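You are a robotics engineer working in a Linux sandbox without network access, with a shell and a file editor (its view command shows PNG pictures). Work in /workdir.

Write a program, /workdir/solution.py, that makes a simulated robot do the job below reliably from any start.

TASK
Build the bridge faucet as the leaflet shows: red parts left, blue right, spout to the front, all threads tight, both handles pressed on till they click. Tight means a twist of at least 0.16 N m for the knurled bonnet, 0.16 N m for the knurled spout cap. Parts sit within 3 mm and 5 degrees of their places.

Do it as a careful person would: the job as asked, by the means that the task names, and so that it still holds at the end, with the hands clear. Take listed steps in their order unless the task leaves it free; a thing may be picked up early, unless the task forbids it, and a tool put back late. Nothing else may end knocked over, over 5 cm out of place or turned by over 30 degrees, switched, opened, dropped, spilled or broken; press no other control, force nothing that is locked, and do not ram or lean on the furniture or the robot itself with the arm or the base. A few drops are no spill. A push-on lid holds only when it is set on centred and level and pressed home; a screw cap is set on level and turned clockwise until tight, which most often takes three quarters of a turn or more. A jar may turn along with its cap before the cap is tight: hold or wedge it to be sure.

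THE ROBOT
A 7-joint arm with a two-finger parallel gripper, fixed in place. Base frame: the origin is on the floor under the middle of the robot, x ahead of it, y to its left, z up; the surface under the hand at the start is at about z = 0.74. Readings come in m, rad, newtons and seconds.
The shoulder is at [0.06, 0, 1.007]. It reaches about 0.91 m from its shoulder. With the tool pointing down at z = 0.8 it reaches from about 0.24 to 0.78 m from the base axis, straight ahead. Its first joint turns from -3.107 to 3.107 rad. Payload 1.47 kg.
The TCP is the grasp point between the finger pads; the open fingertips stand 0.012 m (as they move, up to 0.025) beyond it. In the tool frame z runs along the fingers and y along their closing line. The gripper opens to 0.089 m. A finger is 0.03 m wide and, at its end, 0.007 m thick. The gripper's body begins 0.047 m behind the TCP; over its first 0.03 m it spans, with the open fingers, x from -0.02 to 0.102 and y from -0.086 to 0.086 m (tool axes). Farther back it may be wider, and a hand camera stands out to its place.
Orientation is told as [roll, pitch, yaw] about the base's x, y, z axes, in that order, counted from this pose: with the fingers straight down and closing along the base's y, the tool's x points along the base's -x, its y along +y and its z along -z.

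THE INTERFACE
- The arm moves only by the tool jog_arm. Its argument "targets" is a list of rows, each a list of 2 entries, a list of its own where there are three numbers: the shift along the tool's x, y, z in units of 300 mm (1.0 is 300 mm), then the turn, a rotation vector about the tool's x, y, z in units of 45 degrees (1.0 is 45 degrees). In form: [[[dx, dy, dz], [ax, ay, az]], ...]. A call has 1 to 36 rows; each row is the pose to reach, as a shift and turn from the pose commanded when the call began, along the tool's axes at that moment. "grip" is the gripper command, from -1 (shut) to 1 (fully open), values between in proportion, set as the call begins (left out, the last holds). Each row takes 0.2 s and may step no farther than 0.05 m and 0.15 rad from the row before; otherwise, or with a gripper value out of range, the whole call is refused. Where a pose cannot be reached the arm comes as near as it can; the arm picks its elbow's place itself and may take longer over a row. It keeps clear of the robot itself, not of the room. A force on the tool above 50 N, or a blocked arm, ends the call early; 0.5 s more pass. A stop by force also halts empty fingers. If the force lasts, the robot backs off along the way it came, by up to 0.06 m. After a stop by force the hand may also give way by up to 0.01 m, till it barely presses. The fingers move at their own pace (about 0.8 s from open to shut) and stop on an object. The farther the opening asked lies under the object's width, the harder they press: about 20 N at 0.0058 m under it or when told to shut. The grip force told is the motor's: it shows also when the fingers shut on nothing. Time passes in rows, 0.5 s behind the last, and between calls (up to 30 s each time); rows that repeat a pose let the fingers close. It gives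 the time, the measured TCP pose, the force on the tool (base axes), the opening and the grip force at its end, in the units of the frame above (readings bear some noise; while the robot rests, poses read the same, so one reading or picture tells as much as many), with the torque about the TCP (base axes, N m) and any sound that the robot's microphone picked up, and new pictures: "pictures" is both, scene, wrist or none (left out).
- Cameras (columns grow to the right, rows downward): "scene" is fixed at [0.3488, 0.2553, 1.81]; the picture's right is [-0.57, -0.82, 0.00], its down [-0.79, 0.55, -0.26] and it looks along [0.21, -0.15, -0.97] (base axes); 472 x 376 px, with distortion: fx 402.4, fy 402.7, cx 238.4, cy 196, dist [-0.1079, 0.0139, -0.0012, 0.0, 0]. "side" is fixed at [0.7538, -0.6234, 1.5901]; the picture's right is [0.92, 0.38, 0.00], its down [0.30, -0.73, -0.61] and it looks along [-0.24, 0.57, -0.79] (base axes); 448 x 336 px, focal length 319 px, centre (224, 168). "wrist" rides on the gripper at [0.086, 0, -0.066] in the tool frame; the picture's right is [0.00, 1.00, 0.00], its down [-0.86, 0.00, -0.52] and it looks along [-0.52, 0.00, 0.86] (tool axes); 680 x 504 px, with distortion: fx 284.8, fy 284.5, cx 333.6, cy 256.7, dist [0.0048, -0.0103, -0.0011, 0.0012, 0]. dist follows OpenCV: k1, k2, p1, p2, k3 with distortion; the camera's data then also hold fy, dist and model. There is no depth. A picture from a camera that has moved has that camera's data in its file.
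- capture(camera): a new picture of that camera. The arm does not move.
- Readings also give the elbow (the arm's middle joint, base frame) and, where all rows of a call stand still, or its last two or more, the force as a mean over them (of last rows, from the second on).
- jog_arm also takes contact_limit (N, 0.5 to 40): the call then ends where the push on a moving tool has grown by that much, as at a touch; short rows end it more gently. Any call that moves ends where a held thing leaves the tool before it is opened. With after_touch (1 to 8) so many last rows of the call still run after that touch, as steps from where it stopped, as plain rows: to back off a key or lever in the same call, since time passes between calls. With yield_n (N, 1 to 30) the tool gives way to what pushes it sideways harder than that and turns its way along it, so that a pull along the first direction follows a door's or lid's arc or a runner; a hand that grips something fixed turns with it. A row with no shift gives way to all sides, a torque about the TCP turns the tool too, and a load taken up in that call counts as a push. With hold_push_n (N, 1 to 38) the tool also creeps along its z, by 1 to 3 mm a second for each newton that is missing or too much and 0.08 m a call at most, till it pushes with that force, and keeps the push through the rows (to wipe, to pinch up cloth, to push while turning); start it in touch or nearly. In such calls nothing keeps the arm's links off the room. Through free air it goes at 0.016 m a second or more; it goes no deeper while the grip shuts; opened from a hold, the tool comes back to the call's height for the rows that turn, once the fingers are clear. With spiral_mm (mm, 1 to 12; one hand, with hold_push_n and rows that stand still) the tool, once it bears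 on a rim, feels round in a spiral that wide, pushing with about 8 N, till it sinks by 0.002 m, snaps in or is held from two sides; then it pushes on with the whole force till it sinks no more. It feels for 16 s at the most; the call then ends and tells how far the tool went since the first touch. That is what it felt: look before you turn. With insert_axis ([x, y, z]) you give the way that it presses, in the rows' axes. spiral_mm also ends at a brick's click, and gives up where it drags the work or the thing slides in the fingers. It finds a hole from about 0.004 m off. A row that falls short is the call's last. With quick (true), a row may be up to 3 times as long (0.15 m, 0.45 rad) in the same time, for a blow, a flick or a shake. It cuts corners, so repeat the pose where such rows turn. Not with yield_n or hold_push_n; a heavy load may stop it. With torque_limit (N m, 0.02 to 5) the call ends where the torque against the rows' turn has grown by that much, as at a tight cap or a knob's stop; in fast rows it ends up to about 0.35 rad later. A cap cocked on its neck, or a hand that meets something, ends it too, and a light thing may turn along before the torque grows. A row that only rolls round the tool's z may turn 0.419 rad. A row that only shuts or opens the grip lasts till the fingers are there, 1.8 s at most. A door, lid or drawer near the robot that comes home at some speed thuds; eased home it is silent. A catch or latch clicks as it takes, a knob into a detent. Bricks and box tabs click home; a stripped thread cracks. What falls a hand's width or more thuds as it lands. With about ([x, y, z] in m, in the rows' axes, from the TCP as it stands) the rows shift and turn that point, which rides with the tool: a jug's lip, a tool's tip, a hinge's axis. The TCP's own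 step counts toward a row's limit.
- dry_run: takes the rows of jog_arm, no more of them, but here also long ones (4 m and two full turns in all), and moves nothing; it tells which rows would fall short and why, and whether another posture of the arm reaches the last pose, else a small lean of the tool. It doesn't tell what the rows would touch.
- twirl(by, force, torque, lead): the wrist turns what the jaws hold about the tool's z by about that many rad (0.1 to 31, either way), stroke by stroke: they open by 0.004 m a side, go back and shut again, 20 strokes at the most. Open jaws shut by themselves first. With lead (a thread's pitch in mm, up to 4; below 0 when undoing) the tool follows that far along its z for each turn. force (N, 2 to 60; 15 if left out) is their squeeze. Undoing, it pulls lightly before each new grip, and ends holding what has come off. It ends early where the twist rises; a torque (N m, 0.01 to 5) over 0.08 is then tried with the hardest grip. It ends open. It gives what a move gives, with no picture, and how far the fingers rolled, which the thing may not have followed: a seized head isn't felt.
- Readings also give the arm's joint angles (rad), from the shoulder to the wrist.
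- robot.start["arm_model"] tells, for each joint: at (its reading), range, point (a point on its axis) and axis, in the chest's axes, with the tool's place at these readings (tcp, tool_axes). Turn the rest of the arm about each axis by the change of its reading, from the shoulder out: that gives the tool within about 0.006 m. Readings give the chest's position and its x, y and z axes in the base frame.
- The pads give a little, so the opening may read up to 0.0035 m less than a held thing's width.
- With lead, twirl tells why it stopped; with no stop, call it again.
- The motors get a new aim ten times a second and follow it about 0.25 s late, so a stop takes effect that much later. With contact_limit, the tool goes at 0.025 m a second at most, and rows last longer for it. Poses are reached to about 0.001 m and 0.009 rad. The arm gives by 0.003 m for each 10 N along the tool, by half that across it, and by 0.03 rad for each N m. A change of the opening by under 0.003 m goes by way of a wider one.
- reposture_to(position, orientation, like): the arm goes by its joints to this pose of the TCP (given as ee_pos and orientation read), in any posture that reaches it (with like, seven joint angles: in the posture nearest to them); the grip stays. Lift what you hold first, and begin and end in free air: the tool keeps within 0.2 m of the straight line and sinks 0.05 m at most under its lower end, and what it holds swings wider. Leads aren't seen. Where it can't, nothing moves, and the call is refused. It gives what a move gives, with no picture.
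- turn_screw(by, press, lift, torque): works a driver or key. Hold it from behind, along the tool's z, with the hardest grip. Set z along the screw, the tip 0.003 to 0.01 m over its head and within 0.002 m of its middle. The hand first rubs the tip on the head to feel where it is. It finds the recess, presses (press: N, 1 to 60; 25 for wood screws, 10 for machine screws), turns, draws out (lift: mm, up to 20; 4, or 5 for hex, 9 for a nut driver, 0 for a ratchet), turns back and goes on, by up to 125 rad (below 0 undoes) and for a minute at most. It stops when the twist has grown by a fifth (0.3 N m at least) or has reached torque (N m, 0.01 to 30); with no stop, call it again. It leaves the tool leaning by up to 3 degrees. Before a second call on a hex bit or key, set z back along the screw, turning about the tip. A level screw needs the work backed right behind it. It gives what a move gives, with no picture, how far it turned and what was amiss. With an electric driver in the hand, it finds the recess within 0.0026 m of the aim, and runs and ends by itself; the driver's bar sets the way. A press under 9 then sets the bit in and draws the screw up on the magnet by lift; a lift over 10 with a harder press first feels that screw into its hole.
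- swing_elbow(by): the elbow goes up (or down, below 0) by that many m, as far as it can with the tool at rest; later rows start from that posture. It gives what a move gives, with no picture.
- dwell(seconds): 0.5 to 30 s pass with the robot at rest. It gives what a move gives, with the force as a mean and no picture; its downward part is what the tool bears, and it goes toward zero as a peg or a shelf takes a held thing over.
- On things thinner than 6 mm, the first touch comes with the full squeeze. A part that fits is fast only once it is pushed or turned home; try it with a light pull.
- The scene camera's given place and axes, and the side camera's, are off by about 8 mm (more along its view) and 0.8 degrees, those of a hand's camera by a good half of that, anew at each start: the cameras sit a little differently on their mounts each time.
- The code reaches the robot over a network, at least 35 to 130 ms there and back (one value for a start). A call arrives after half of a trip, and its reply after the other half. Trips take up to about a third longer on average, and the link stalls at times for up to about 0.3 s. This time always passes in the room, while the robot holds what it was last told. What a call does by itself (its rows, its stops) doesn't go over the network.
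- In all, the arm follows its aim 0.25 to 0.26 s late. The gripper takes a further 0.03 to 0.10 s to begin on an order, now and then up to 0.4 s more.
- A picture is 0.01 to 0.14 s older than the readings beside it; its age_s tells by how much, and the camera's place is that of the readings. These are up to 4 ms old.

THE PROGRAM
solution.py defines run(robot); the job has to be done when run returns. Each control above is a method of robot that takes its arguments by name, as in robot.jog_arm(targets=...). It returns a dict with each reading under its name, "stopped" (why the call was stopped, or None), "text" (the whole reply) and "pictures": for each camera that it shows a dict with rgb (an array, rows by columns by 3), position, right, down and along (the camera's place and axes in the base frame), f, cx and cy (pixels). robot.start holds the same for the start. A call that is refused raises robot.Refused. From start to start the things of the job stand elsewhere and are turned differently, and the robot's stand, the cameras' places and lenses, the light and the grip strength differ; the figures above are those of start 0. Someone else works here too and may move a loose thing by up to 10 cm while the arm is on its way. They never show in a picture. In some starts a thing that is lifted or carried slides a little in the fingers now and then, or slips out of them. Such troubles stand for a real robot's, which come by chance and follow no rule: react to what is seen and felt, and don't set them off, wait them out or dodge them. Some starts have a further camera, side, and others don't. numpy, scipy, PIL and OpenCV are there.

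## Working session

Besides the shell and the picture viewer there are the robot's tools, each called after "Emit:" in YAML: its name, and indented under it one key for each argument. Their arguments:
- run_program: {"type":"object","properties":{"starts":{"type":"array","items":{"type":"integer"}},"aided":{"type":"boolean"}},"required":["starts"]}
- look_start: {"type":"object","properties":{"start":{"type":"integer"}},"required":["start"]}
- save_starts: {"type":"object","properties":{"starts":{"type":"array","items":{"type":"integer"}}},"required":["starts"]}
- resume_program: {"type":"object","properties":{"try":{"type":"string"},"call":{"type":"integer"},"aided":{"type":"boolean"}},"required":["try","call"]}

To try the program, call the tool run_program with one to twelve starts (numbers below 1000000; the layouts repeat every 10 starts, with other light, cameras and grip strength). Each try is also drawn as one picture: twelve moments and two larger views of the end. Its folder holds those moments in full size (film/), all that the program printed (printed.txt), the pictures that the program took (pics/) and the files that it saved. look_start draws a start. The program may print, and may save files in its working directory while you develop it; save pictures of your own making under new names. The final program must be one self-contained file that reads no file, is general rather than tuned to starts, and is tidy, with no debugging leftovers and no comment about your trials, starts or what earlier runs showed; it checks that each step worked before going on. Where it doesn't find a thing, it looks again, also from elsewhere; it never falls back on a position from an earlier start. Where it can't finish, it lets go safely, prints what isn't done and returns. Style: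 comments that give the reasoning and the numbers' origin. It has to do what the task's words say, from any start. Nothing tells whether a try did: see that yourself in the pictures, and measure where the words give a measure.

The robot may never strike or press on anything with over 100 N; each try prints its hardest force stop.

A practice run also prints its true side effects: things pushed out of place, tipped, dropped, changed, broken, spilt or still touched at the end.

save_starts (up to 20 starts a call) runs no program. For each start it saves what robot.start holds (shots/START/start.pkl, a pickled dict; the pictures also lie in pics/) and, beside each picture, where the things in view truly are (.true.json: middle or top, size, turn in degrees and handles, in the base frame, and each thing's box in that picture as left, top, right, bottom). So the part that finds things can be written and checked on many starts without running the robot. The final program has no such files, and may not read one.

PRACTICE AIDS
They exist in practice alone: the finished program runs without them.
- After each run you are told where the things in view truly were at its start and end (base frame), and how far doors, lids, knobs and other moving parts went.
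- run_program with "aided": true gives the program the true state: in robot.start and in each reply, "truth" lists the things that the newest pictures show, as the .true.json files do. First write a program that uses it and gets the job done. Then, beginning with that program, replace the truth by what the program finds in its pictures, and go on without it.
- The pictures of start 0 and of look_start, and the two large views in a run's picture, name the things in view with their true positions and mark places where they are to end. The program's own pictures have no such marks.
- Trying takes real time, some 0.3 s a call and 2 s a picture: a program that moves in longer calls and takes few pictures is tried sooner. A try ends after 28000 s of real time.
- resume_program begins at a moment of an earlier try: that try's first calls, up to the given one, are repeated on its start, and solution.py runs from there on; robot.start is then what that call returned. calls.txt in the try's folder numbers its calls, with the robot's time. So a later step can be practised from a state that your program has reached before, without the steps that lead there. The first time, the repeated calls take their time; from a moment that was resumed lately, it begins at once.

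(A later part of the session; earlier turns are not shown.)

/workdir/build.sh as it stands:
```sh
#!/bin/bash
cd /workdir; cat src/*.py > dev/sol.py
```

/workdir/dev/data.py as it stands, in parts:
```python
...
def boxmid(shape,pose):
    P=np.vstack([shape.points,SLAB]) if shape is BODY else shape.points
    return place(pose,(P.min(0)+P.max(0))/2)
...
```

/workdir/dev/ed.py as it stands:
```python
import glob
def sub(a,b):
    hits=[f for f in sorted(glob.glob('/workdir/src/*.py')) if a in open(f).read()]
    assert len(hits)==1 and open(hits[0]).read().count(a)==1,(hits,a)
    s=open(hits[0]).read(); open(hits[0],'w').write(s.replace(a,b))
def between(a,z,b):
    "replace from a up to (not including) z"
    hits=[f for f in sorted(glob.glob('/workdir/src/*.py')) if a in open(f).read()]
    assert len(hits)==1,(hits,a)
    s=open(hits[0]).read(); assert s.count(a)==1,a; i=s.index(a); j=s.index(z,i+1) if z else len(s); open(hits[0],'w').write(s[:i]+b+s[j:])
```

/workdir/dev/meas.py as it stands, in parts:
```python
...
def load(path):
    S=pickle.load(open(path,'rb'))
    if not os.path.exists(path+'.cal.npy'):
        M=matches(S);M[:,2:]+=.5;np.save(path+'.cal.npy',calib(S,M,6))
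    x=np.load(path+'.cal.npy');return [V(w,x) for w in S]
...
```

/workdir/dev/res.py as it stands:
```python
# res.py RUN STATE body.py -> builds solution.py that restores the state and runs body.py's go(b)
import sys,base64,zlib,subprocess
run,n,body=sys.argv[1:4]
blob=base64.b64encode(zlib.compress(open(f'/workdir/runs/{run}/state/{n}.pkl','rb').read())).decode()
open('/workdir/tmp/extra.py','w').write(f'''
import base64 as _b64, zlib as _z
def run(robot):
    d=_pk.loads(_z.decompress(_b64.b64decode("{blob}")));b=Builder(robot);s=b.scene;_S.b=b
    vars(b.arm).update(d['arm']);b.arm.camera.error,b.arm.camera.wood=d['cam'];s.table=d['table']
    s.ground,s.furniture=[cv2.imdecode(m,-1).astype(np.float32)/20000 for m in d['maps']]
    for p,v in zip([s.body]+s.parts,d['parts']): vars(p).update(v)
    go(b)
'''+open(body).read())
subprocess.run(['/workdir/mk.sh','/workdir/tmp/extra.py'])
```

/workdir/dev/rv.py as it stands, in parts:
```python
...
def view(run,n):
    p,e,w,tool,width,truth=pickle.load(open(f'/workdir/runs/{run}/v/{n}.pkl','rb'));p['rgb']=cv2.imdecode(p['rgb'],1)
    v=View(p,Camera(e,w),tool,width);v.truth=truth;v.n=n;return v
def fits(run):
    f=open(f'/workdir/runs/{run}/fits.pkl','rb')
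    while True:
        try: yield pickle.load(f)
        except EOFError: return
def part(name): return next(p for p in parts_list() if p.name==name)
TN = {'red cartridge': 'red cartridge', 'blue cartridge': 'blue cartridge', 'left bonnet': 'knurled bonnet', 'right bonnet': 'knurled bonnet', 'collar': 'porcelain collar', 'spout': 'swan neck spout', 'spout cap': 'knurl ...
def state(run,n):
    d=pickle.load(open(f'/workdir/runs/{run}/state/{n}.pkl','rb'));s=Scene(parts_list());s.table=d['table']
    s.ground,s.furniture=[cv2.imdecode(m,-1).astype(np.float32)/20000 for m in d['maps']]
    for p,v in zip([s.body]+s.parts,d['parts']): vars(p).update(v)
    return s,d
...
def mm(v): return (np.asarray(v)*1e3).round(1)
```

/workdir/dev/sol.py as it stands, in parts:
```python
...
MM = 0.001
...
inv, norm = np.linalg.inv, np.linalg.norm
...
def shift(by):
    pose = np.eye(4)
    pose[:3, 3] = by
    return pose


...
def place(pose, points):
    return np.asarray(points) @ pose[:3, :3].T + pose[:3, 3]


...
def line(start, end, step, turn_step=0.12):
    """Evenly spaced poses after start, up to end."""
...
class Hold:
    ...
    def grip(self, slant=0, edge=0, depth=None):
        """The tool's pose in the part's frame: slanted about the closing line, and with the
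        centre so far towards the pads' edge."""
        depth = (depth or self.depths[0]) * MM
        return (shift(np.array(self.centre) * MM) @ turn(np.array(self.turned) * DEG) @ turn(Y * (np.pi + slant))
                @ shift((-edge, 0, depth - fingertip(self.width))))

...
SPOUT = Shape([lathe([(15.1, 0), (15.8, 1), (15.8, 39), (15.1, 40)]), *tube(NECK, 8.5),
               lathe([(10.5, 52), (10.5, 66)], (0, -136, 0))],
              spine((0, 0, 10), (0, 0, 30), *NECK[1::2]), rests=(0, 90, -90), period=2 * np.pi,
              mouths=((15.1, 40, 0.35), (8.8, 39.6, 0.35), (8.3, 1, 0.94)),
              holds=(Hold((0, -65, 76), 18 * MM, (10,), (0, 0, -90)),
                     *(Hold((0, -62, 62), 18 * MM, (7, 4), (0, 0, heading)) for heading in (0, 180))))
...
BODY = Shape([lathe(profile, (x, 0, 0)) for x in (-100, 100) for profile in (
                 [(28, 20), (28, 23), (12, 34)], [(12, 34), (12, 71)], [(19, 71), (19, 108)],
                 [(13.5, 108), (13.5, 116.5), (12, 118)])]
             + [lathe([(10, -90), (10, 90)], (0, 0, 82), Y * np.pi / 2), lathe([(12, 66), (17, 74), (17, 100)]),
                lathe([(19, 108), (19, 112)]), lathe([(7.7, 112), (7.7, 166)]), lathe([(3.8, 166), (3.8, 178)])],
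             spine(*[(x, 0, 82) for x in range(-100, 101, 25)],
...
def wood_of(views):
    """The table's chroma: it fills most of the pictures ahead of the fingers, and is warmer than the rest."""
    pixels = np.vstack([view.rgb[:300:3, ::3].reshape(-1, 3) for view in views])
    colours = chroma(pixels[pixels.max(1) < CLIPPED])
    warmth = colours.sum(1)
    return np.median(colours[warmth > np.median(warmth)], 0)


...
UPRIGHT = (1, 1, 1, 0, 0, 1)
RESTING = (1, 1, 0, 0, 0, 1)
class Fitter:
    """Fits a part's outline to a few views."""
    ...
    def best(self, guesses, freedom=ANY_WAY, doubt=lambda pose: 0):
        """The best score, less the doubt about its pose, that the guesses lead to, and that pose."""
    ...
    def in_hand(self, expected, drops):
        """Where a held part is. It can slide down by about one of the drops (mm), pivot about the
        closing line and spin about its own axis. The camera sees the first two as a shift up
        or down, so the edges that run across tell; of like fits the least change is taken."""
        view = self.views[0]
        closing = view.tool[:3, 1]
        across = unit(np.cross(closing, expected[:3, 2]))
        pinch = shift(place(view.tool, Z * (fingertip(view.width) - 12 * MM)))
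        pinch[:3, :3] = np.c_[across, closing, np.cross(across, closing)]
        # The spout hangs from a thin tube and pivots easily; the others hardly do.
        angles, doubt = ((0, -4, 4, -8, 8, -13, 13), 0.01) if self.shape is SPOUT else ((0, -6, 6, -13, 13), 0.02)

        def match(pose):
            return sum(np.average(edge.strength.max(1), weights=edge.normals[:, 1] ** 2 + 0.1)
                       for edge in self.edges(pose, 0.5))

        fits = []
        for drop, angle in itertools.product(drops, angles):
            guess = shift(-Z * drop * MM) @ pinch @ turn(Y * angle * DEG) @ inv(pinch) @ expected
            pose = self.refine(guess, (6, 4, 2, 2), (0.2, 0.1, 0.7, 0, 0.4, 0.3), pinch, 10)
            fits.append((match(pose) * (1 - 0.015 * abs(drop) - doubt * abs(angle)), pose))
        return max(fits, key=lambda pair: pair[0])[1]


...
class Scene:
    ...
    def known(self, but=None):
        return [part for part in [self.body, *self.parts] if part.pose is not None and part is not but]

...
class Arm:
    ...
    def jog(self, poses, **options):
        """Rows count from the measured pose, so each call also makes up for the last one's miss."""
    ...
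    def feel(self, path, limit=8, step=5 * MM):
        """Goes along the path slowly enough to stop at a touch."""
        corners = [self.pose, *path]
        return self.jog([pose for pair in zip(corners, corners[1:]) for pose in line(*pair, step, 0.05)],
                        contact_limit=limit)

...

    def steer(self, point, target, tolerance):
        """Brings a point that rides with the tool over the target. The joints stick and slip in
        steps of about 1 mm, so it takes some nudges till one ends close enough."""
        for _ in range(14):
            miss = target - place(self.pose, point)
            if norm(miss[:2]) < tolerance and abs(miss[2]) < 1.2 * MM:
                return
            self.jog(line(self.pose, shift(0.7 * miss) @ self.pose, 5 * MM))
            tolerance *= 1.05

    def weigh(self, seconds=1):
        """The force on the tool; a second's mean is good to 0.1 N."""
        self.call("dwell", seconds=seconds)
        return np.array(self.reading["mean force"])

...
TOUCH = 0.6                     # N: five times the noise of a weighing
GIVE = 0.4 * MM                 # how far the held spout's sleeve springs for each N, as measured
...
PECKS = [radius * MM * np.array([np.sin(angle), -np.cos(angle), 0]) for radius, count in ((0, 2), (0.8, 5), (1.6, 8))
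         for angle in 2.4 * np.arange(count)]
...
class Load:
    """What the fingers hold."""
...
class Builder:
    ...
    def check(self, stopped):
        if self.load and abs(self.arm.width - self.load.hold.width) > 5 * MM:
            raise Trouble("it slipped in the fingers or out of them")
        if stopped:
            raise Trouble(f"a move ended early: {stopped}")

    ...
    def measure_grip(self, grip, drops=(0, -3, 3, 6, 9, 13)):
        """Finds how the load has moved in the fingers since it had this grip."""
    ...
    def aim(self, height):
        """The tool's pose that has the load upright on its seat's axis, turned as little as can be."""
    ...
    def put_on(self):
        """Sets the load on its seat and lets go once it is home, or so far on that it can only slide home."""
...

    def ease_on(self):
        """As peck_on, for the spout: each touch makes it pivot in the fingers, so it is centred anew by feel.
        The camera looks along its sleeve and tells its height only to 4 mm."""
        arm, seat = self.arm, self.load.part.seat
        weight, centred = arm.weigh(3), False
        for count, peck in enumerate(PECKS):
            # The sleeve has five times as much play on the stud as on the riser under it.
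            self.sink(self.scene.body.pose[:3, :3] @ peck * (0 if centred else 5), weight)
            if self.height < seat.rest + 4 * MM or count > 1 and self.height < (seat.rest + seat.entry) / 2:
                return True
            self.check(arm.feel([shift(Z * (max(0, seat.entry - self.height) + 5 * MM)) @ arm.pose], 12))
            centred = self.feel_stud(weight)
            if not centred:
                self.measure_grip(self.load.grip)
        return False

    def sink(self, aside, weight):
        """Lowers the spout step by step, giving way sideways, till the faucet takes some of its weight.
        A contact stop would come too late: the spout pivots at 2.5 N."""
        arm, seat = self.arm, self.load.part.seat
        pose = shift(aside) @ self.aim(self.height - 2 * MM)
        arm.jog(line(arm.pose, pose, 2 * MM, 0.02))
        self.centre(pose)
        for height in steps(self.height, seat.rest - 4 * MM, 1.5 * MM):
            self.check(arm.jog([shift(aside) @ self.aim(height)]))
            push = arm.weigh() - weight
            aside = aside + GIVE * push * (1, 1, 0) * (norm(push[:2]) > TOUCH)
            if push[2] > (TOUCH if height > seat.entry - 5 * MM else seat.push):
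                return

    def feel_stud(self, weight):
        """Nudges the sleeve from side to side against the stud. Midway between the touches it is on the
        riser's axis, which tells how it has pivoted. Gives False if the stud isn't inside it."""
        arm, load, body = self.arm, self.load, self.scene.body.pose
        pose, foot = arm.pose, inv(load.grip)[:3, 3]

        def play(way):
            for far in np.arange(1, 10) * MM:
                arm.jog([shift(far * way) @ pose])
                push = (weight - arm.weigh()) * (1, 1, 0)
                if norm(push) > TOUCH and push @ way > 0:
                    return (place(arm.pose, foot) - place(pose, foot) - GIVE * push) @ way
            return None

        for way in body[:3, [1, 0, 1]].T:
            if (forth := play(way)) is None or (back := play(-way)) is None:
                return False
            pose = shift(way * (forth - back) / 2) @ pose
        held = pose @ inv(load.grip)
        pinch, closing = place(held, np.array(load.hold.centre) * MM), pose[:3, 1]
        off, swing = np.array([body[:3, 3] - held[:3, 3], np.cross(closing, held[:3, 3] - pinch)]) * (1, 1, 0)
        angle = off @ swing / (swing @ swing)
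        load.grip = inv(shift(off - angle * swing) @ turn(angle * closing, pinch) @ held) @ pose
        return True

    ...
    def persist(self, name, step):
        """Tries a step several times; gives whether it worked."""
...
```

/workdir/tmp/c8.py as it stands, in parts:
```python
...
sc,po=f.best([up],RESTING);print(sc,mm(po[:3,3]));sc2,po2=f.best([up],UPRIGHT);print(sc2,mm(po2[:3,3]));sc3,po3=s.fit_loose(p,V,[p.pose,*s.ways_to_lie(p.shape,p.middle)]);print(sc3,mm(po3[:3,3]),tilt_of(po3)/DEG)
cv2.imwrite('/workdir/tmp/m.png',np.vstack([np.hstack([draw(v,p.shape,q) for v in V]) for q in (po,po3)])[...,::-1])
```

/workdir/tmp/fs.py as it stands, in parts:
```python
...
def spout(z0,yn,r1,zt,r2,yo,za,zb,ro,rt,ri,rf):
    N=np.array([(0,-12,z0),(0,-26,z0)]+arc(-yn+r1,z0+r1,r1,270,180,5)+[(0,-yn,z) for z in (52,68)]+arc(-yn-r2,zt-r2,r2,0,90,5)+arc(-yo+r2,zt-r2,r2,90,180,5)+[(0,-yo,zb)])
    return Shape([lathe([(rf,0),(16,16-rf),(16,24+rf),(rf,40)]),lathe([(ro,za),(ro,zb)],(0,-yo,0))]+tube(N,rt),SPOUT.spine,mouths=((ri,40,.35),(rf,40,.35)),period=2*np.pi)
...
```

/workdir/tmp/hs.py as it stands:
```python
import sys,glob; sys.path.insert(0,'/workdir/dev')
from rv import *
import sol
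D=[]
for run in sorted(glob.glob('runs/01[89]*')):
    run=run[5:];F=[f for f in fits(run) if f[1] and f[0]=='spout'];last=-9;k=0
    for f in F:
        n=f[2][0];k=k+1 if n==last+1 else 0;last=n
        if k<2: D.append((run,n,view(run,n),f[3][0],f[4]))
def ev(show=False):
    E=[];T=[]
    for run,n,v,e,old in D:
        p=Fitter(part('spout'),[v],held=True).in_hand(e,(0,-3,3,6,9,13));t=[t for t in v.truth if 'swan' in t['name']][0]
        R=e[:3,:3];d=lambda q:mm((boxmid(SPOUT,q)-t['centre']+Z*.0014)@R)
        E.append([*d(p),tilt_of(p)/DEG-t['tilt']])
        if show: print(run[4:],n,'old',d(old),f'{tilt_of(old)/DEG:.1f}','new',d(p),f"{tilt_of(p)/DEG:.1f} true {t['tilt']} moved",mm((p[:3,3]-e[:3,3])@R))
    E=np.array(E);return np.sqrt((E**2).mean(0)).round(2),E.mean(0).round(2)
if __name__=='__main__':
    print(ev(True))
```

```bash
cd /workdir; python3 -c "import matplotlib; print(matplotlib.__version__)"; cat > dev/plot.py <<'E'
import cv2,numpy as np
def plot(panels,path='/workdir/tmp/m.png',W=1400,H=220):
    cols=[(0,0,220),(0,150,0),(220,0,0),(0,140,255),(160,0,160),(160,160,0),(0,0,0)];T=[]
    for name,Ys in panels:
        Ys=np.atleast_2d(np.array(Ys,float).T);lo,hi=Ys.min(),Ys.max();im=np.full((H,W,3),255,np.uint8);n=Ys.shape[1]
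        f=lambda y:(H-10-(y-lo)/(hi-lo+1e-9)*(H-20))
        st=10**np.floor(np.log10((hi-lo)/2+1e-9))
        for g in np.arange(np.ceil(lo/st),hi/st)*st: cv2.line(im,(0,int(f(g))),(W,int(f(g))),(225,225,225));cv2.putText(im,f'{g:.3g}',(0,int(f(g))),0,.35,(0,0,0))
        for i in range(0,n,20): cv2.line(im,(int(30+i/n*(W-30)),0),(int(30+i/n*(W-30)),H),(225,225,225))
        for y,c in zip(Ys,cols): cv2.polylines(im,[np.c_[30+np.arange(n)/n*(W-30),f(y)].astype(np.int32)],False,c,1,cv2.LINE_AA)
        cv2.putText(im,name,(50,15),0,.5,(0,0,0));im[-1]=0;T.append(im)
    cv2.imwrite(path,np.vstack(T))
E
python3 -c "
import sys;sys.path.insert(0,'dev')
from plot import *
D=np.load('runs/022_start24/D.npy')*1e3
plot([('cmd',D[:,:3]),('tcp-cmd',D[:,3:6]-D[:,:3]),('foot-cmd',D[:,6:9]-D[0,6:9]-D[:,:3]),('rot mrad',D[:,9:12]),('joints',D[:,12:]-D[0,12:])])"
```

```text
Traceback (most recent call last):
  File "<string>", line 1, in <module>
    import matplotlib; print(matplotlib.__version__)
    ^^^^^^^^^^^^^^^^^
ModuleNotFoundError: No module named 'matplotlib'
```

View /workdir/tmp/m.png

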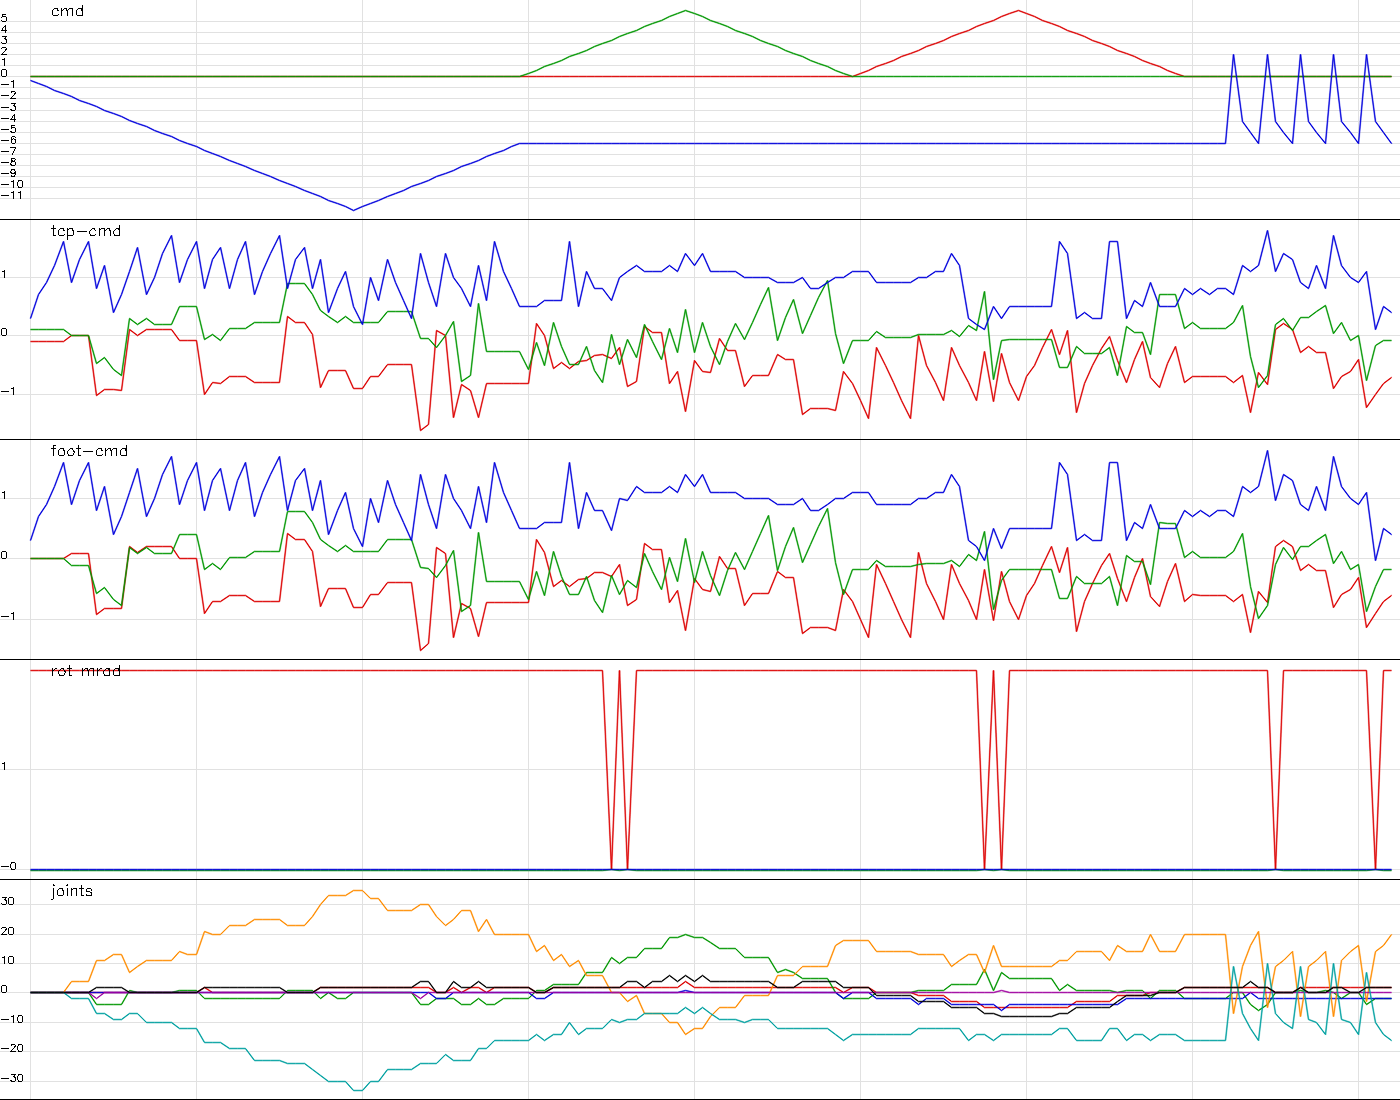

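```bash
cd /workdir; grep ' W ' runs/021_start24/log.txt | sed -E 's/ +/ /g; s/\[ /[/g; s/ W//; s/[][]//g' | awk '{n=substr($1,2)+0; if(n>=266) print}' | paste - - -; python3 -c "
import numpy as np;np.set_printoptions(suppress=True,linewidth=200,precision=2)
D=np.load('runs/022_start24/D.npy')*1e3
print((D[:,3:6]-D[:,:3]).std(0))
for j in range(7): print(np.unique(D[:,12+j]))"
```

```text
 #268 -0.1 -0.8 168.9 0.1 0.1 -2.9	 #270 -0.4 0.2 168.  -0.2 -0.2 -3.1	 #272 0.3 -0.3 165.4 -0. 0. -2.9
 #274 0.5 -0.3 164.3 0. -0.3 -2.6	 #276 -0.1 0.1 164.2 0.8 -1.5 -0.6	 #279 -0.6 2. 169.7 0.1 -0.3 -2.8
 #281 -1.2 2.7 170.7 -0.1 0. -2.7	 #283 -0.3 4.1 171.5 -0.1 0.1 -2.9	 #285 -0.5 5.3 171.  -0. -2.2 -2.8
 #287 -1. 1.3 170.2 0.1 -0.2 -2.7	 #289 -0.6 -0.8 171.1 0.1 0. -2.8	 #291 -0.7 -2.2 171.  0.1 0. -3.1
 #293 -0.3 -3.2 170.4 0.1 -0.2 -3.3	 #295 -1.2 -3.8 171.1 0.1 0.1 -2.8	 #297 -0.7 -4.7 170.2 0.1 0.5 -2.7
 #299 -0.2 -5.4 171.4 -0.5 1.5 -3.3	 #301 -0.2 -0.9 170.5 -0. -0. -3.	 #303 1.7 -0.4 170.6 -0.1 0.2 -2.7
 #305 2.2 0.1 170.9 0.3 0.1 -2.8	 #307 3.4 -0.3 171.4 0.1 0.1 -2.9	 #309 4. -0.7 170.6 0.1 0.3 -2.9
 #311 5.2 -0.3 170.4 -1. -0.4 -2.9	 #313 -0.4 -0.2 170.6 0. 0.1 -2.8	 #315 -2.8 -0.4 170.8 0.2 -0.2 -2.8
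 #317 -4.2 0.7 171.4 0.1 0.1 -2.9	 #319 -4.5 -0.3 171.  0.1 -0. -2.8	 #321 -4.6 -0. 170.4 1.5 -0.8 -3.1
 #323 0.3 -0.3 170.8 0.1 0.1 -2.9	 #325 -0.2 2.1 169.6 -0.1 -0.2 -3. 	 #327 0.4 2.7 171.1 -0.1 0. -2.9
 #329 0.4 3.3 170.5 -0.1 0.1 -3. 	 #331 0.9 4.2 170.7 0.1 -1.6 -2.8	 #333 0. -0.2 170.7 0. -0.2 -2.9
 #335 0.1 -1.5 171.  -0.4 0. -2.8	 #337 1.2 -2.9 170.8 0.1 -0.3 -2.9	 #339 -0.2 -4.4 171.4 -0. 0.1 -2.9
 #341 1. -5.5 171.1 0.1 0.5 -2.9	 #343 -0.1 -5.7 170.2 0.2 0.7 -2.7	 #347 -0.3 0.2 167.9 -0.1 -0.1 -2.9
 #349 0. 0.2 165.4 0.1 0.1 -3.1	 #351 0.6 -0.2 165.  0. 0. -2.8	 #353 0.1 0.3 163.6 0. 0.1 -2.9
 #355 0.1 0.7 161.7 0.1 -0.4 -3.1	 #357 -0. -0.5 160.1 -0.1 -0.1 -2.9	 #359 0.1 0.1 159.3 -0. -0.1 -3. 
 #361 0.3 0.5 157.  -0.1 0.1 -2.9	 #363 -0.3 -1. 155.6 -0.1 0.2 -3. 	 #365 0.1 0.2 155.  -0.1 -0.1 -2.8
 #367 -0.7 -0.3 152.3 -0.1 0.1 -3. 	 #369 0.3 0.3 151.2 -0.4 -0.1 -3. 	 #371 -0. 0.5 150.4 0.1 -0.1 -2.9
 #373 0.5 -0.1 148.1 -0.1 0.1 -3.2	 #375 0.5 0.1 147.2 -0. -0.1 -3. 	 #377 -0.8 -0.6 145.9 -0. 0.3 -3. 
 #379 0.5 0.1 144.1 -0.4 -0. -3. 	 #381 -0.3 -0.9 142.8 -0.1 0.5 -3.1	 #383 -0.9 0. 140.3 0.2 -0.3 -2.8
 #385 -0.3 0.3 139.5 -0. -0.8 -3.1	 #387 -0.1 0.2 138.6 -0.6 -2.4 -2.2	 #389 -0. -0.2 137.5 -0.1 0.1 -2.9
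 #391 -0.1 -1.6 134.9 -0.2 1.8 -2.8	 #393 0.1 -1. 133.6 -0. 0. -2.9	 #395 -0.4 -0.8 131.3 0. -0.7 -3.4
 #397 -0.2 -0.5 131.1 -0.1 -0.6 -3.2	 #399 0.1 -0.1 129.2 -0. -0.4 -3.1	 #401 -0.4 -1. 128.2 -0.1 -0.2 -3. 
 #403 -0.9 -1.5 126.8 -0.3 -0.1 -2.8	 #405 -0. -0.7 124.8 -0.1 -0.8 -0.8	
[0.43 0.37 0.38]
[-262. -260. -258. -257. -255. -253.]
[265. 267. 269. 271. 272. 274. 276. 278. 279. 281. 283. 286. 288. 290. 291.]
[-65. -63. -61. -59. -58.]
[1457. 1459. 1461. 1463. 1464. 1466. 1468. 1470. 1471. 1475. 1477. 1478. 1480. 1482. 1484. 1485. 1487. 1489. 1491. 1492. 1494. 1496. 1497. 1499. 1501. 1503. 1504. 1506.]
[21. 23. 24.]
[1365. 1368. 1370. 1372. 1374. 1375. 1377. 1379. 1381. 1382. 1384. 1386. 1388. 1389. 1391. 1393. 1396. 1398. 1405. 1407. 1408.]
[-361. -360. -358. -356. -354. -353. -351. -349. -347.]
```

```bash
cd /workdir; cat > tmp/e.py <<'E'
import sys; sys.path.insert(0,'/workdir/dev')
from ed import *
between('''    def ease_on(self):''','''        held = pose @ inv(load.grip)''','''    def ease_on(self):
        """As peck_on, for the spout. A touch makes it pivot in the fingers, the sleeve to the back,
        so it is aimed a little to the front, and centred anew by feel if it catches."""
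        arm, seat = self.arm, self.load.part.seat
        weight, centred = arm.weigh(3), False
        for count, peck in enumerate(PECKS):
            # The sleeve has five times as much play on the stud as on the riser under it.
            self.sink(self.scene.body.pose[:3, :3] @ (peck * (0 if centred else 5) - 0.4 * MM * Y), weight)
            # The camera looks along the sleeve, so its height is known only to 4 mm.
            if self.height < seat.rest + 4 * MM or count > 1 and self.height < (seat.rest + seat.entry) / 2:
                return True
            self.check(arm.feel([shift(Z * (max(0, seat.entry - self.height) + 5 * MM)) @ arm.pose], 12))
            centred = self.feel_stud(weight)
            if not centred:
                self.measure_grip(self.load.grip)
        return False

    def sink(self, aside, weight):
        """Lowers the spout step by step, giving way to the side, till the faucet keeps taking some of its
        weight. A contact stop would come too late: the spout pivots at 2.5 N."""
        arm, seat, foot = self.arm, self.load.part.seat, inv(self.load.grip)[:3, 3]
        pose = shift(aside) @ self.aim(self.height - MM)
        arm.jog(line(arm.pose, pose, 2 * MM, 0.02))
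        axis, caught = place(pose, foot), 0
        while caught < 4 and self.height > seat.rest - 4 * MM:
            push = arm.weigh() - weight
            give = np.clip(GIVE * push, -MM, MM) * (norm(push) > TOUCH)
            axis = axis + give
            borne = push[2] > (TOUCH if self.height > seat.entry - 5 * MM else seat.push)
            caught = caught + 1 if borne else max(0, caught - 0.3)
            # A single reading scatters as much as it tells, so only a third of the miss is made up.
            self.check(arm.nudge((give + (axis - give - place(arm.pose, foot)) / 3) * (1, 1, 0)
                                 - 1.2 * MM * Z * (not borne)))

    def feel_stud(self, weight):
        """Nudges the sleeve from side to side against the stud. Midway between the touches it is on the
        riser's axis, which tells how it has pivoted. Gives False if the stud isn't inside it."""
        arm, load, body = self.arm, self.load, self.scene.body.pose
        pose, foot = arm.pose, inv(load.grip)[:3, 3]

        def play(way):
            arm.nudge((pose - arm.pose)[:3, 3])
            for _ in range(15):
                self.check(arm.nudge(0.7 * MM * way))
                push = (weight - arm.weigh()) * (1, 1, 0)
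                if norm(push) > TOUCH and push @ way > 0:
                    return (place(arm.pose, foot) - place(pose, foot) - GIVE * push) @ way
            return None

        for way in -body[:3, [1, 0, 1]].T:
            if (forth := play(way)) is None or (back := play(-way)) is None:
                return False
            pose = shift(way * (forth - back) / 2) @ pose
''')
sub('''    def steer(self, point, target, tolerance):
        """Brings a point that rides with the tool over the target. The joints stick and slip in
        steps of about 1 mm, so it takes some nudges till one ends close enough."""''','''    def nudge(self, by):
        return self.jog(line(self.pose, shift(by) @ self.pose, 5 * MM))

    def steer(self, point, target, tolerance):
        """Brings a point that rides with the tool over the target. The arm moves in steps of
        about 1 mm, so it takes some nudges till one ends close enough."""''')
sub('''            self.jog(line(self.pose, shift(0.7 * miss) @ self.pose, 5 * MM))''','''            self.nudge(0.7 * miss)''')
sub('''        angles, doubt = ((0, -4, 4, -8, 8, -13, 13), 0.01) if self.shape is SPOUT else ((0, -6, 6, -13, 13), 0.02)''',
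'''        spout = self.shape is SPOUT
        angles, doubts = ((0, -4, 4, -8, 8, -13, 13), (0.025, 0.01)) if spout else ((0, -6, 6, -13, 13), (0.015, 0.02))''')
sub('''(1 - 0.015 * abs(drop) - doubt * abs(angle))''','''(1 - np.abs([drop, angle]) @ doubts)''')
E
python3 tmp/e.py; ./build.sh; python3 tmp/hs.py | awk '{print}' | grep -E "start(20|23|24|29)|array"
cat > tmp/x1.py <<'E'
def go(b):
    p=b.scene.parts[5];h=SPOUT.holds[0];b.load=Load(p,h,h.grip());b.put_on();b.persist('spout',partial(b.swivel,p))
E
python3 dev/res.py 019_start24 407 tmp/x1.py
cat > w.sh <<'E'
#!/bin/bash
grep ' W ' /workdir/runs/$1/log.txt | sed -E 's/ +/ /g; s/\[ /[/g; s/ W//; s/\] \[/ | /; s/[][]//g' | awk -v a=$2 -v b=$3 '{n=substr($1,2)+0; if(n>=a&&n<=b) print}' | paste - - -
E
cat > al.sh <<'E'
#!/bin/bash
grep -v '^    #' /workdir/runs/$1/log.txt | sed -E 's/ +/ /g; s/\[ /[/g; s/ at \[[^]]*\]//' | cut -c1-170
E
chmod +x w.sh al.sh
```

```text
start20 86 old [0.3 1.7 0.2] 3.1 new [0.3 1.6 0.3] 2.8 true 3 moved [-0.6  0.2  0.3]
start20 87 old [ 0.3 -0.1  1.6] 4.5 new [0.3 0.1 1.6] 4.8 true 7 moved [ 0.2  6.1 -0.7]
start23 74 old [-0.3 -0.3  0.4] 2.3 new [-0.3 -0.3  3.3] 2.0 true 2 moved [-0.2  0.7  3.5]
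start23 75 old [ 1.5 -0.1  0.4] 0.2 new [ 1.5 -0.1  0.4] 0.3 true 0 moved [-0.9 -0.7 -0.4]
start24 76 old [ 1.2 -0.2 -0.8] 1.8 new [ 1.2 -0.2 -0.8] 1.7 true 2 moved [ 0.1 -0.   0. ]
start24 77 old [ 1.5  1.2 -3.5] 0.2 new [ 1.5  1.3 -0.7] 0.2 true 0 moved [-0.1 -0.1 -0.1]
start24 133 old [-0.1  0.9 -2.5] 98.4 new [-0.1  0.9 -2.5] 98.3 true 93 moved [ 4.5  0.1 -0.7]
start24 134 old [-1.2  0.7 -0.2] 0.4 new [-1.2  0.7 -0.2] 0.4 true 5 moved [0.2 0.1 0. ]
start24 177 old [-0.4 -1.4 -2.6] 89.8 new [-0.4 -1.4 -2.6] 89.9 true 94 moved [-2.3  0.2 -0.7]
start24 189 old [-0.3 -1.2 -3.3] 92.5 new [-0.3 -1.2 -3.3] 92.5 true 93 moved [ 0.9  0.1 -0.6]
start24 190 old [-0.4  0.8 -1.3] 0.2 new [-0.4  0.8 -1.3] 0.2 true 1 moved [ 0.  0. -0.]
start24 243 old [ 0.5  0.6 -2.4] 96.7 new [ 0.4  0.7 -2.9] 93.6 true 93 moved [ 1.7  0.1 -1.2]
start24 244 old [-0.3  1.  -0.1] 0.1 new [-0.3  1.  -0.1] 0.1 true 3 moved [-0.1  0.   0.1]
start24 291 old [ 0.   1.2 -3.2] 97.7 new [ 0.   1.2 -3.2] 97.7 true 93 moved [ 4.4  0.  -0.6]
start24 292 old [1.6 0.8 0.7] 4.0 new [1.6 0.8 0.7] 4.0 true 4 moved [ 4.6  0.1 -0.9]
start29 74 old [ 0.2 -1.3 -3.6] 1.9 new [ 0.2 -0.8 -0.8] 3.0 true 3 moved [0.1 2.  1.4]
start29 75 old [-0.4  0.8 -3.6] 0.3 new [-0.4  0.9 -3.7] 0.6 true 1 moved [-0.1  0.7  0.5]
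start29 132 old [-0.4 -0.4 -0.3] 87.8 new [-0.4 -0.4 -0.4] 87.8 true 87 moved [-1.7  0.2 -0.5]
start29 133 old [ 0.9  0.7 -1. ] 0.8 new [ 0.9  0.7 -1.1] 0.8 true 1 moved [-1.   0.  -0.8]
(array([0.83, 0.96, 1.4 , 1.65]), array([ 0.19,  0.5 , -0.56, -0.16]))
```

Emit:
resume_program:
  try: "019_start24"
  call: 428
  aided: true

```text
start 24: the program crashed; ended at 874 s after 48 calls; force stops 0; side effects: faucet spout is still touched; picture: runs/023_start24/film.png
truly, at the start (base frame, m): faucet body on its granite slab middle [0.632, -0.165, 0.829], turned -88.0 degrees; red cartridge middle [0.744, -0.42, 0.791], turned -96.0 degrees; blue cartridge middle [0.73, 0.065, 0.791], turned -90.0 degrees; porcelain collar middle [0.473, -0.049, 0.747], turned 153.0 degrees; swan neck spout middle [0.555, -0.454, 0.815], turned -6.0 degrees; knurled bonnet middle [0.522, -0.212, 0.757], turned 103.0 degrees; hot handle middle [0.754, 0.157, 0.769], turned 102.0 degrees; knurled bonnet middle [0.737, -0.221, 0.757], turned 58.0 degrees; cold handle middle [0.637, -0.521, 0.769], turned 175.0 degrees; knurled spout cap middle [0.643, 0.266, 0.758], turned 87.0 degrees; collar board middle [0.62, 0.125, 0.753], turned -90.0 degrees
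truly, at the end (base frame, m): faucet body on its granite slab middle [0.632, -0.165, 0.829], turned -88.0 degrees; red cartridge middle [0.65, -0.064, 0.874], turned -89.0 degrees; blue cartridge middle [0.657, -0.264, 0.874], turned -130.0 degrees; porcelain collar middle [0.654, -0.164, 0.859], turned 140.0 degrees; swan neck spout middle [0.588, -0.165, 0.967], turned -89.0 degrees; knurled bonnet middle [0.657, -0.264, 0.864], turned 109.0 degrees; hot handle middle [0.754, 0.157, 0.769], turned 102.0 degrees; knurled bonnet middle [0.651, -0.064, 0.864], turned 87.0 degrees; cold handle middle [0.637, -0.521, 0.769], turned 175.0 degrees; knurled spout cap middle [0.643, 0.266, 0.758], turned 87.0 degrees; leaflet middle [0.926, -0.18, 0.873], turned -92.0 degrees; collar board middle [0.62, 0.125, 0.753], turned -90.0 degrees; spout board middle [0.628, -0.468, 0.764], turned -96.0 degrees
Traceback (most recent call last):
  File "solution.py", line 1837, in run
    go(b)
    ~~^^^
  File "solution.py", line 1839, in go
    p=b.scene.parts[5];h=SPOUT.holds[0];b.load=Load(p,h,h.grip());b.put_on();b.persist('spout',partial(b.swivel,p))
                                                                  ~~~~~~~~^^
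  File "solution.py", line 1753, in <lambda>
    old = getattr(cls, name); setattr(cls, name, lambda self, *a, **k: f(old, self, *a, **k))
                                                                       ~^^^^^^^^^^^^^^^^^^^^
  File "solution.py", line 1809, in _
    try: return old(s, *a, **k)
                ~~~^^^^^^^^^^^^
  File "solution.py", line 1504, in put_on
    if not (self.ease_on if part.shape is SPOUT else self.peck_on)():
           ~~~~~~~~~~~~~~~~~~~~~~~~~~~~~~~~~~~~~~~~~~~~~~~~~~~~~~~^^
  File "solution.py", line 1549, in ease_on
    self.sink(self.scene.body.pose[:3, :3] @ (peck * (0 if centred else 5) - 0.4 * MM * Y), weight)
    ~~~~~~~~~^^^^^^^^^^^^^^^^^^^^^^^^^^^^^^^^^^^^^^^^^^^^^^^^^^^^^^^^^^^^^^^^^^^^^^^^^^^^^^^^^^^^^^
  File "solution.py", line 1753, in <lambda>
    old = getattr(cls, name); setattr(cls, name, lambda self, *a, **k: f(old, self, *a, **k))
                                                                       ~^^^^^^^^^^^^^^^^^^^^
  File "solution.py", line 1824, in _
    n = _S.n; r = old(s, aside, w); B = s.scene.body.pose; _log(f'  sink #{n}-{_S.n} aside {_mm(aside@B[:3,:3])[:2]} foot {_mm((inv(B)@s.arm.pose@inv(s.load.grip))[:3,3])} push {((s.arm.reading["mean force"]-w)@B[:3,:3]).round(1)}'); return r
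                                                                                                                                                                                    ~~~~~~~~~~~~~^^^^^^^^^^^^^^
KeyError: 'mean force'
```

```bash
cd /workdir; ./al.sh 023_start24; ./w.sh 023_start24 20 130
```

```text
PUT_ON #0 real 2
 held v1 0.00 tilt 0.3 TRUTH d[1.1 -1.4 -2.7] tilt 0 dyaw 0.1 moved [-0.9 -0.2 0.6] -0.6 seat [0. -0.2 201.7] spin 0.2
 held v2 0.00 tilt 0.2 TRUTH d[1.1 -1.5 -2.9] tilt 0 dyaw 0.1 moved [0.5 -0. -0.3] 0.3 seat [0.1 0.2 204.9] spin 0.2
CRASH Traceback (most recent call last):
 File "solution.py", line 1809, in _
 try: return old(s, *a, **k)
 ~~~^^^^^^^^^^^^
 File "solution.py", line 1504, in put_on
 if not (self.ease_on if part.shape is SPOUT else self.peck_on)():
 ~~~~~~~~~~~~~~~~~~~~~~~~~~~~~~~~~~~~~~~~~~~~~~~~~~~~~~~^^
 File "solution.py", line 1549, in ease_on
 self.sink(self.scene.body.pose[:3, :3] @ (peck * (0 if centred else 5) - 0.4 * MM * Y), weight)
 ~~~~~~~~~^^^^^^^^^^^^^^^^^^^^^^^^^^^^^^^^^^^^^^^^^^^^^^^^^^^^^^^^^^^^^^^^^^^^^^^^^^^^^^^^^^^^^^
 File "solution.py", line 1753, in <lambda>
 old = getattr(cls, name); setattr(cls, name, lambda self, *a, **k: f(old, self, *a, **k))
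 ~^^^^^^^^^^^^^^^^^^^^
 File "solution.py", line 1824, in _
 n = _S.n; r = old(s, aside, w); B = s.scene.body.pose; _log(f' sink #{n}-{_S.n} aside {_mm(aside@B[:3,:3])[:2]} foot {_mm((inv(B)@s.arm.pose@inv(s.load.grip))[:3,3])} pu
 ~~~~~~~~~~~~~^^^^^^^^^^^^^^
KeyError: 'mean force'

 #21 -0.1 -0.7 174.4 | -0. 0.1 -2.8	 #23 -0. -0.7 173.7 | 0.2 -0.1 -3. 	 #25 0.3 0. 172.  | -0.1 -0.1 -3. 
 #27 0.7 0. 171.  | 0.2 0.1 -2.9	 #29 -0.5 -0.4 170.1 | -0. -0. -2.9	 #31 -0.2 -0.1 169.  | 0.1 0.1 -2.8
 #33 -0.3 -0.1 167.9 | 0.3 0.1 -2.9	 #35 -0.2 -0.1 167.  | 0.1 -0.2 -3.1	 #37 0.5 -0.8 165.  | -0.1 0.2 -3. 
 #39 0.5 -0.9 164.2 | -0.2 -0.2 -2.3	 #41 0.1 -1. 164.  | -0.5 -0.9 -0.9	 #43 -0. -1. 163.8 | -0.1 -1.3 -0.6
 #45 -0. -1. 163.8 | -0.2 -1.4 -0.6	 #47 0.1 -1. 163.5 | 0. -1.2 -0.6	
```

```bash
cd /workdir; cat > tmp/a.py <<'E'
import sys,glob,re; sys.path.insert(0,'/workdir/dev')
from rv import *
for run in sorted(glob.glob('runs/01[89]*')):
    run=run[5:];o=run
    for f in fits(run):
        if f[0]=='faucet body' and f[2][0]>6 or f[0]=='collar' and not f[1] or f[0]=='spout' and f[1] and 'S' not in o and f[4][2,3]>.92 and norm((f[4]-f[5])[:2,3])<.02:
            v=view(run,f[2][-1]);t=[t for t in v.truth if t['name']==TN[f[0]]]
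            if not t: continue
            sh=BODY if f[0]=='faucet body' else part(f[0]).shape;R=(f[4] if sh is BODY else f[5])[:3,:3]
            o+=f' {f[0][0].upper()}'+str(mm((boxmid(sh,f[4])-t[0]['centre'])@R)[:2])
    print(re.sub(' +',' ',o))
E
python3 tmp/a.py
```

```text
018_start0 F[-0.8 -1.4] F[-0.8 -1.4] F[-1.1 -1.4] C[-0.6 -0.5] S[-0.1 -0.9] F[-1.2 -1.7]
018_start1 F[1.2 0.3] F[0.7 1. ] F[1.1 0.9] C[0.2 0.9] S[0.7 2. ] F[1.1 0.7] F[0.3 1.3]
018_start4 F[-0.9 -0.4] F[-1.1 -0.3] F[-0.9 -0.5] C[-0.6 -0.1] S[-0.9 -0.2] F[-0.7 -0.8]
018_start5 F[ 1.1 -0.2] F[ 0.9 -0.1] F[ 0.9 -0.3] C[0.9 0.5] S[0.6 1.1] F[ 1. -0.5]
019_start20 F[-0.2 -1.9] F[-0.3 -2.1] F[-0.3 -2. ] F[-0.3 -2.1] C[ 0.3 -1.4] S[ 0.3 -0.1] F[-0.7 -2.5]
019_start21 F[0.8 0.4] F[0.9 0.3] F[0.8 0.5] F[0.8 0.4] C[0.6 1.5] S[0.2 1.5] F[0.9 0.4]
019_start22 F[-1. -0.5] F[-1.2 -0.4] F[-0.9 -0.5] C[-1.1 -0. ] S[-0.9 0.9] F[-0.8 -0.7] F[-1. -0.9]
019_start23 F[ 0.6 -1.1] F[ 0.6 -0.8] F[ 0.8 -0.1] C[ 0.7 -0.4] S[ 1.5 -0.1] F[ 0.8 -0. ]
019_start24 F[0.7 0.5] F[0.4 1.5] F[0.9 1.8] C[0.6 1.7] S[1.5 1.2] F[0.8 1.7] F[0.9 1.6] F[1. 1.9] F[1. 1.7] F[0.9 2. ]
019_start25 F[-0.7 0.3] F[-0.8 1.3] F[-0.9 0.8] C[-0.3 0.8] S[-1. 1.1] F[-1.2 0.5]
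019_start26 F[-0.6 -1.6] F[-0.6 -1.4] F[-0.7 -0.8] C[-0.7 -1.1] S[-0.8 -0.1] F[-0.8 -0.9]
019_start27 F[ 1.2 -0.9] F[ 1.1 -0.8] F[ 1.2 -0.7] C[ 1.7 -0.9] S[1.1 0.2] F[ 1.2 -0.8]
019_start28 F[-1.3 0.4] F[-1.3 0.5] F[-1.4 0.5] F[-1.4 0.5] F[-1.4 0.5] F[-1.4 0.4]
019_start29 F[-0.8 0.6] F[-0.9 0.4] F[-0.9 0.6] C[-0.7 1.7] S[-0.4 0.8] F[-0.8 0.6] F[-0.8 0.6]
019_start30 F[ 0.4 -0.8] F[ 0.1 -0.7] F[ 0. -0.6] C[ 1.1 -0. ] S[1.3 0.1] F[ 0.1 -1.2] F[-0.3 -1.6]
019_start31 F[ 1.5 -1.3] F[ 0.9 -0.6] F[ 1.4 -1.3] C[ 0.7 -0.7] S[0.9 0.8] F[ 0.7 -0. ]
```

```bash
cd /workdir; cat >> dev/rv.py <<'E'
import glob,re
_view=view
@lru_cache(None)
def woodof(run): return wood_of([_view(run,n) for n in range(1,7)])
def view(run,n):
    v=_view(run,n)
    if int(run[:3])<20: v.camera.wood=woodof(run)
    return v
def states(run): return sorted(int(g.split('/')[-1][:-4]) for g in glob.glob(f'/workdir/runs/{run}/state/*'))
def callof(run,pic):
    return [int(m) for m in re.findall(r"#(\d+) [^\n]*'pictures'",open(f'/workdir/runs/{run}/log.txt').read())][pic-1]
def state_after(run,pic):
    n=callof(run,pic);S=states(run);return state(run,min([k for k in S if k>=n] or [S[-1]]))
E
cat > tmp/a.py <<'E'
import sys,glob,re; sys.path.insert(0,'/workdir/dev')
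from rv import *
A=[]
for run in sorted(glob.glob('runs/01[89]*')):
    run=run[5:];E=[]
    if run[-2:]=='28': continue
    for f in [f for f in fits(run) if f[0]=='faucet body' and f[2][0]>6][:4]:
        V=[view(run,n) for n in f[2]];t=[t for t in V[-1].truth if t['name']==TN[f[0]]][0];s,_=state_after(run,f[2][-1]);R=f[4][:3,:3]
        F=Fitter(s.body,V,s.known(s.body))
        E.append([(boxmid(BODY,p)-t['centre'])@R for p in (f[4],F.best([f[4]],RESTING)[1],F.best([f[4]],UPRIGHT)[1])])
    E=np.array(E)*1e3;A+=list(E-E.mean(0))
    print(run,f'{(s.table-.74)*1e3:.1f}',re.sub(' +',' ',f'y old {E[:,0,1].round(1)} rest {E[:,1,1].round(1)} up {E[:,2,1].round(1)} z {E[:,2,2].round(1)} dx {(E[:,2,0]-E[:,1,0]).mean():.1f}'))
print(np.array(A).std(0))
E
python3 tmp/a.py
```

```text
018_start0 -0.3 y old [-1.4 -1.4 -1.4 -1.7] rest [-1.3 -1.4 -1.4 -1.7] up [-1.2 -1.4 -1.4 -1.5] z [-0.3 -0.1 -0.2 0. ] dx 0.0
018_start1 0.3 y old [0.3 1. 0.9 0.7] rest [1.2 0.9 0.8 0.7] up [0.7 1. 0.8 1. ] z [1.4 0.9 0.6 2.1] dx 0.1
018_start4 -0.6 y old [-0.4 -0.3 -0.5 -0.8] rest [-0.7 -0.2 -0.4 -0.7] up [-0.7 -0.2 -0.3 -0.8] z [-0.4 -0.2 0.2 1.8] dx 0.0
018_start5 -0.1 y old [-0.2 -0.1 -0.3 -0.5] rest [ 0. -0.1 -0.3 -0.5] up [-0.2 -0.1 -0.3 -0.7] z [ 1.8 -0.2 0.6 1.8] dx -0.4
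019_start20 -0.3 y old [-1.9 -2.1 -2. -2.1] rest [-2.6 -2.1 -2. -2.2] up [-2.6 -2.1 -2. -2. ] z [-3.4 -0.5 0. 0.6] dx -0.0
019_start21 0.0 y old [0.4 0.3 0.5 0.4] rest [0.6 0.3 0.5 0.3] up [0.5 0.3 0.5 0.3] z [-1.8 0. 0.1 0.3] dx 0.0
019_start22 -0.5 y old [-0.5 -0.4 -0.5 -0.7] rest [-0.5 -0.4 -0.5 -0.6] up [-0.5 -0.4 -0.4 -0.7] z [-1.3 -0.4 0.1 1.2] dx 0.0
019_start23 -0.4 y old [-1.1 -0.8 -0.1 -0. ] rest [-1.5 -0.8 -0.1 -0. ] up [-1.5 -0.8 -0.2 -0.1] z [-0.2 0.5 0.4 1.3] dx 0.0
019_start24 -0.1 y old [0.5 1.5 1.8 1.7] rest [-4.6 1.6 1.9 1.9] up [-0.2 1.7 1.9 1.1] z [ 4. -0.2 0. 1.1] dx 0.7
019_start25 -0.4 y old [0.3 1.3 0.8 0.5] rest [0.9 1.2 0.8 0.5] up [0.8 1.2 0.6 0. ] z [-3.2 -0.2 1.5 2.7] dx 0.1
019_start26 -0.5 y old [-1.6 -1.4 -0.8 -0.9] rest [-1.5 -1.3 -0.8 -0.9] up [-1.5 -1.4 -0.8 -1.3] z [-1.5 -0. 0.4 2.1] dx 0.0
019_start27 -0.0 y old [-0.9 -0.8 -0.7 -0.8] rest [-0.8 -0.8 -0.7 -0.8] up [-0.9 -0.9 -0.7 -0.8] z [-1.1 0.1 0.6 1. ] dx 0.0
019_start29 0.3 y old [0.6 0.4 0.6 0.6] rest [-0.3 0.4 0.7 0.7] up [0.4 0.5 0.6 0.8] z [ 1.3 -0.3 -0. 0.9] dx -0.2
019_start30 -0.2 y old [-0.8 -0.7 -0.6 -1.2] rest [-0.9 -0.6 -0.5 -1.2] up [-0.9 -0.6 -0.3 -0.7] z [-1.6 0.3 0.8 0.8] dx 0.1
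019_start31 -0.1 y old [-1.3 -0.6 -1.3 -0. ] rest [-1.5 -0.8 -1.3 -0.1] up [-1.5 -0.7 -1.3 -0.3] z [-0.2 1.6 0.1 3.5] dx 0.2
[[0.15996585 0.28687723 0.51901524]
 [0.69580575 0.76770912 0.51901524]
 [0.39899597 0.34592231 1.14396442]]
```

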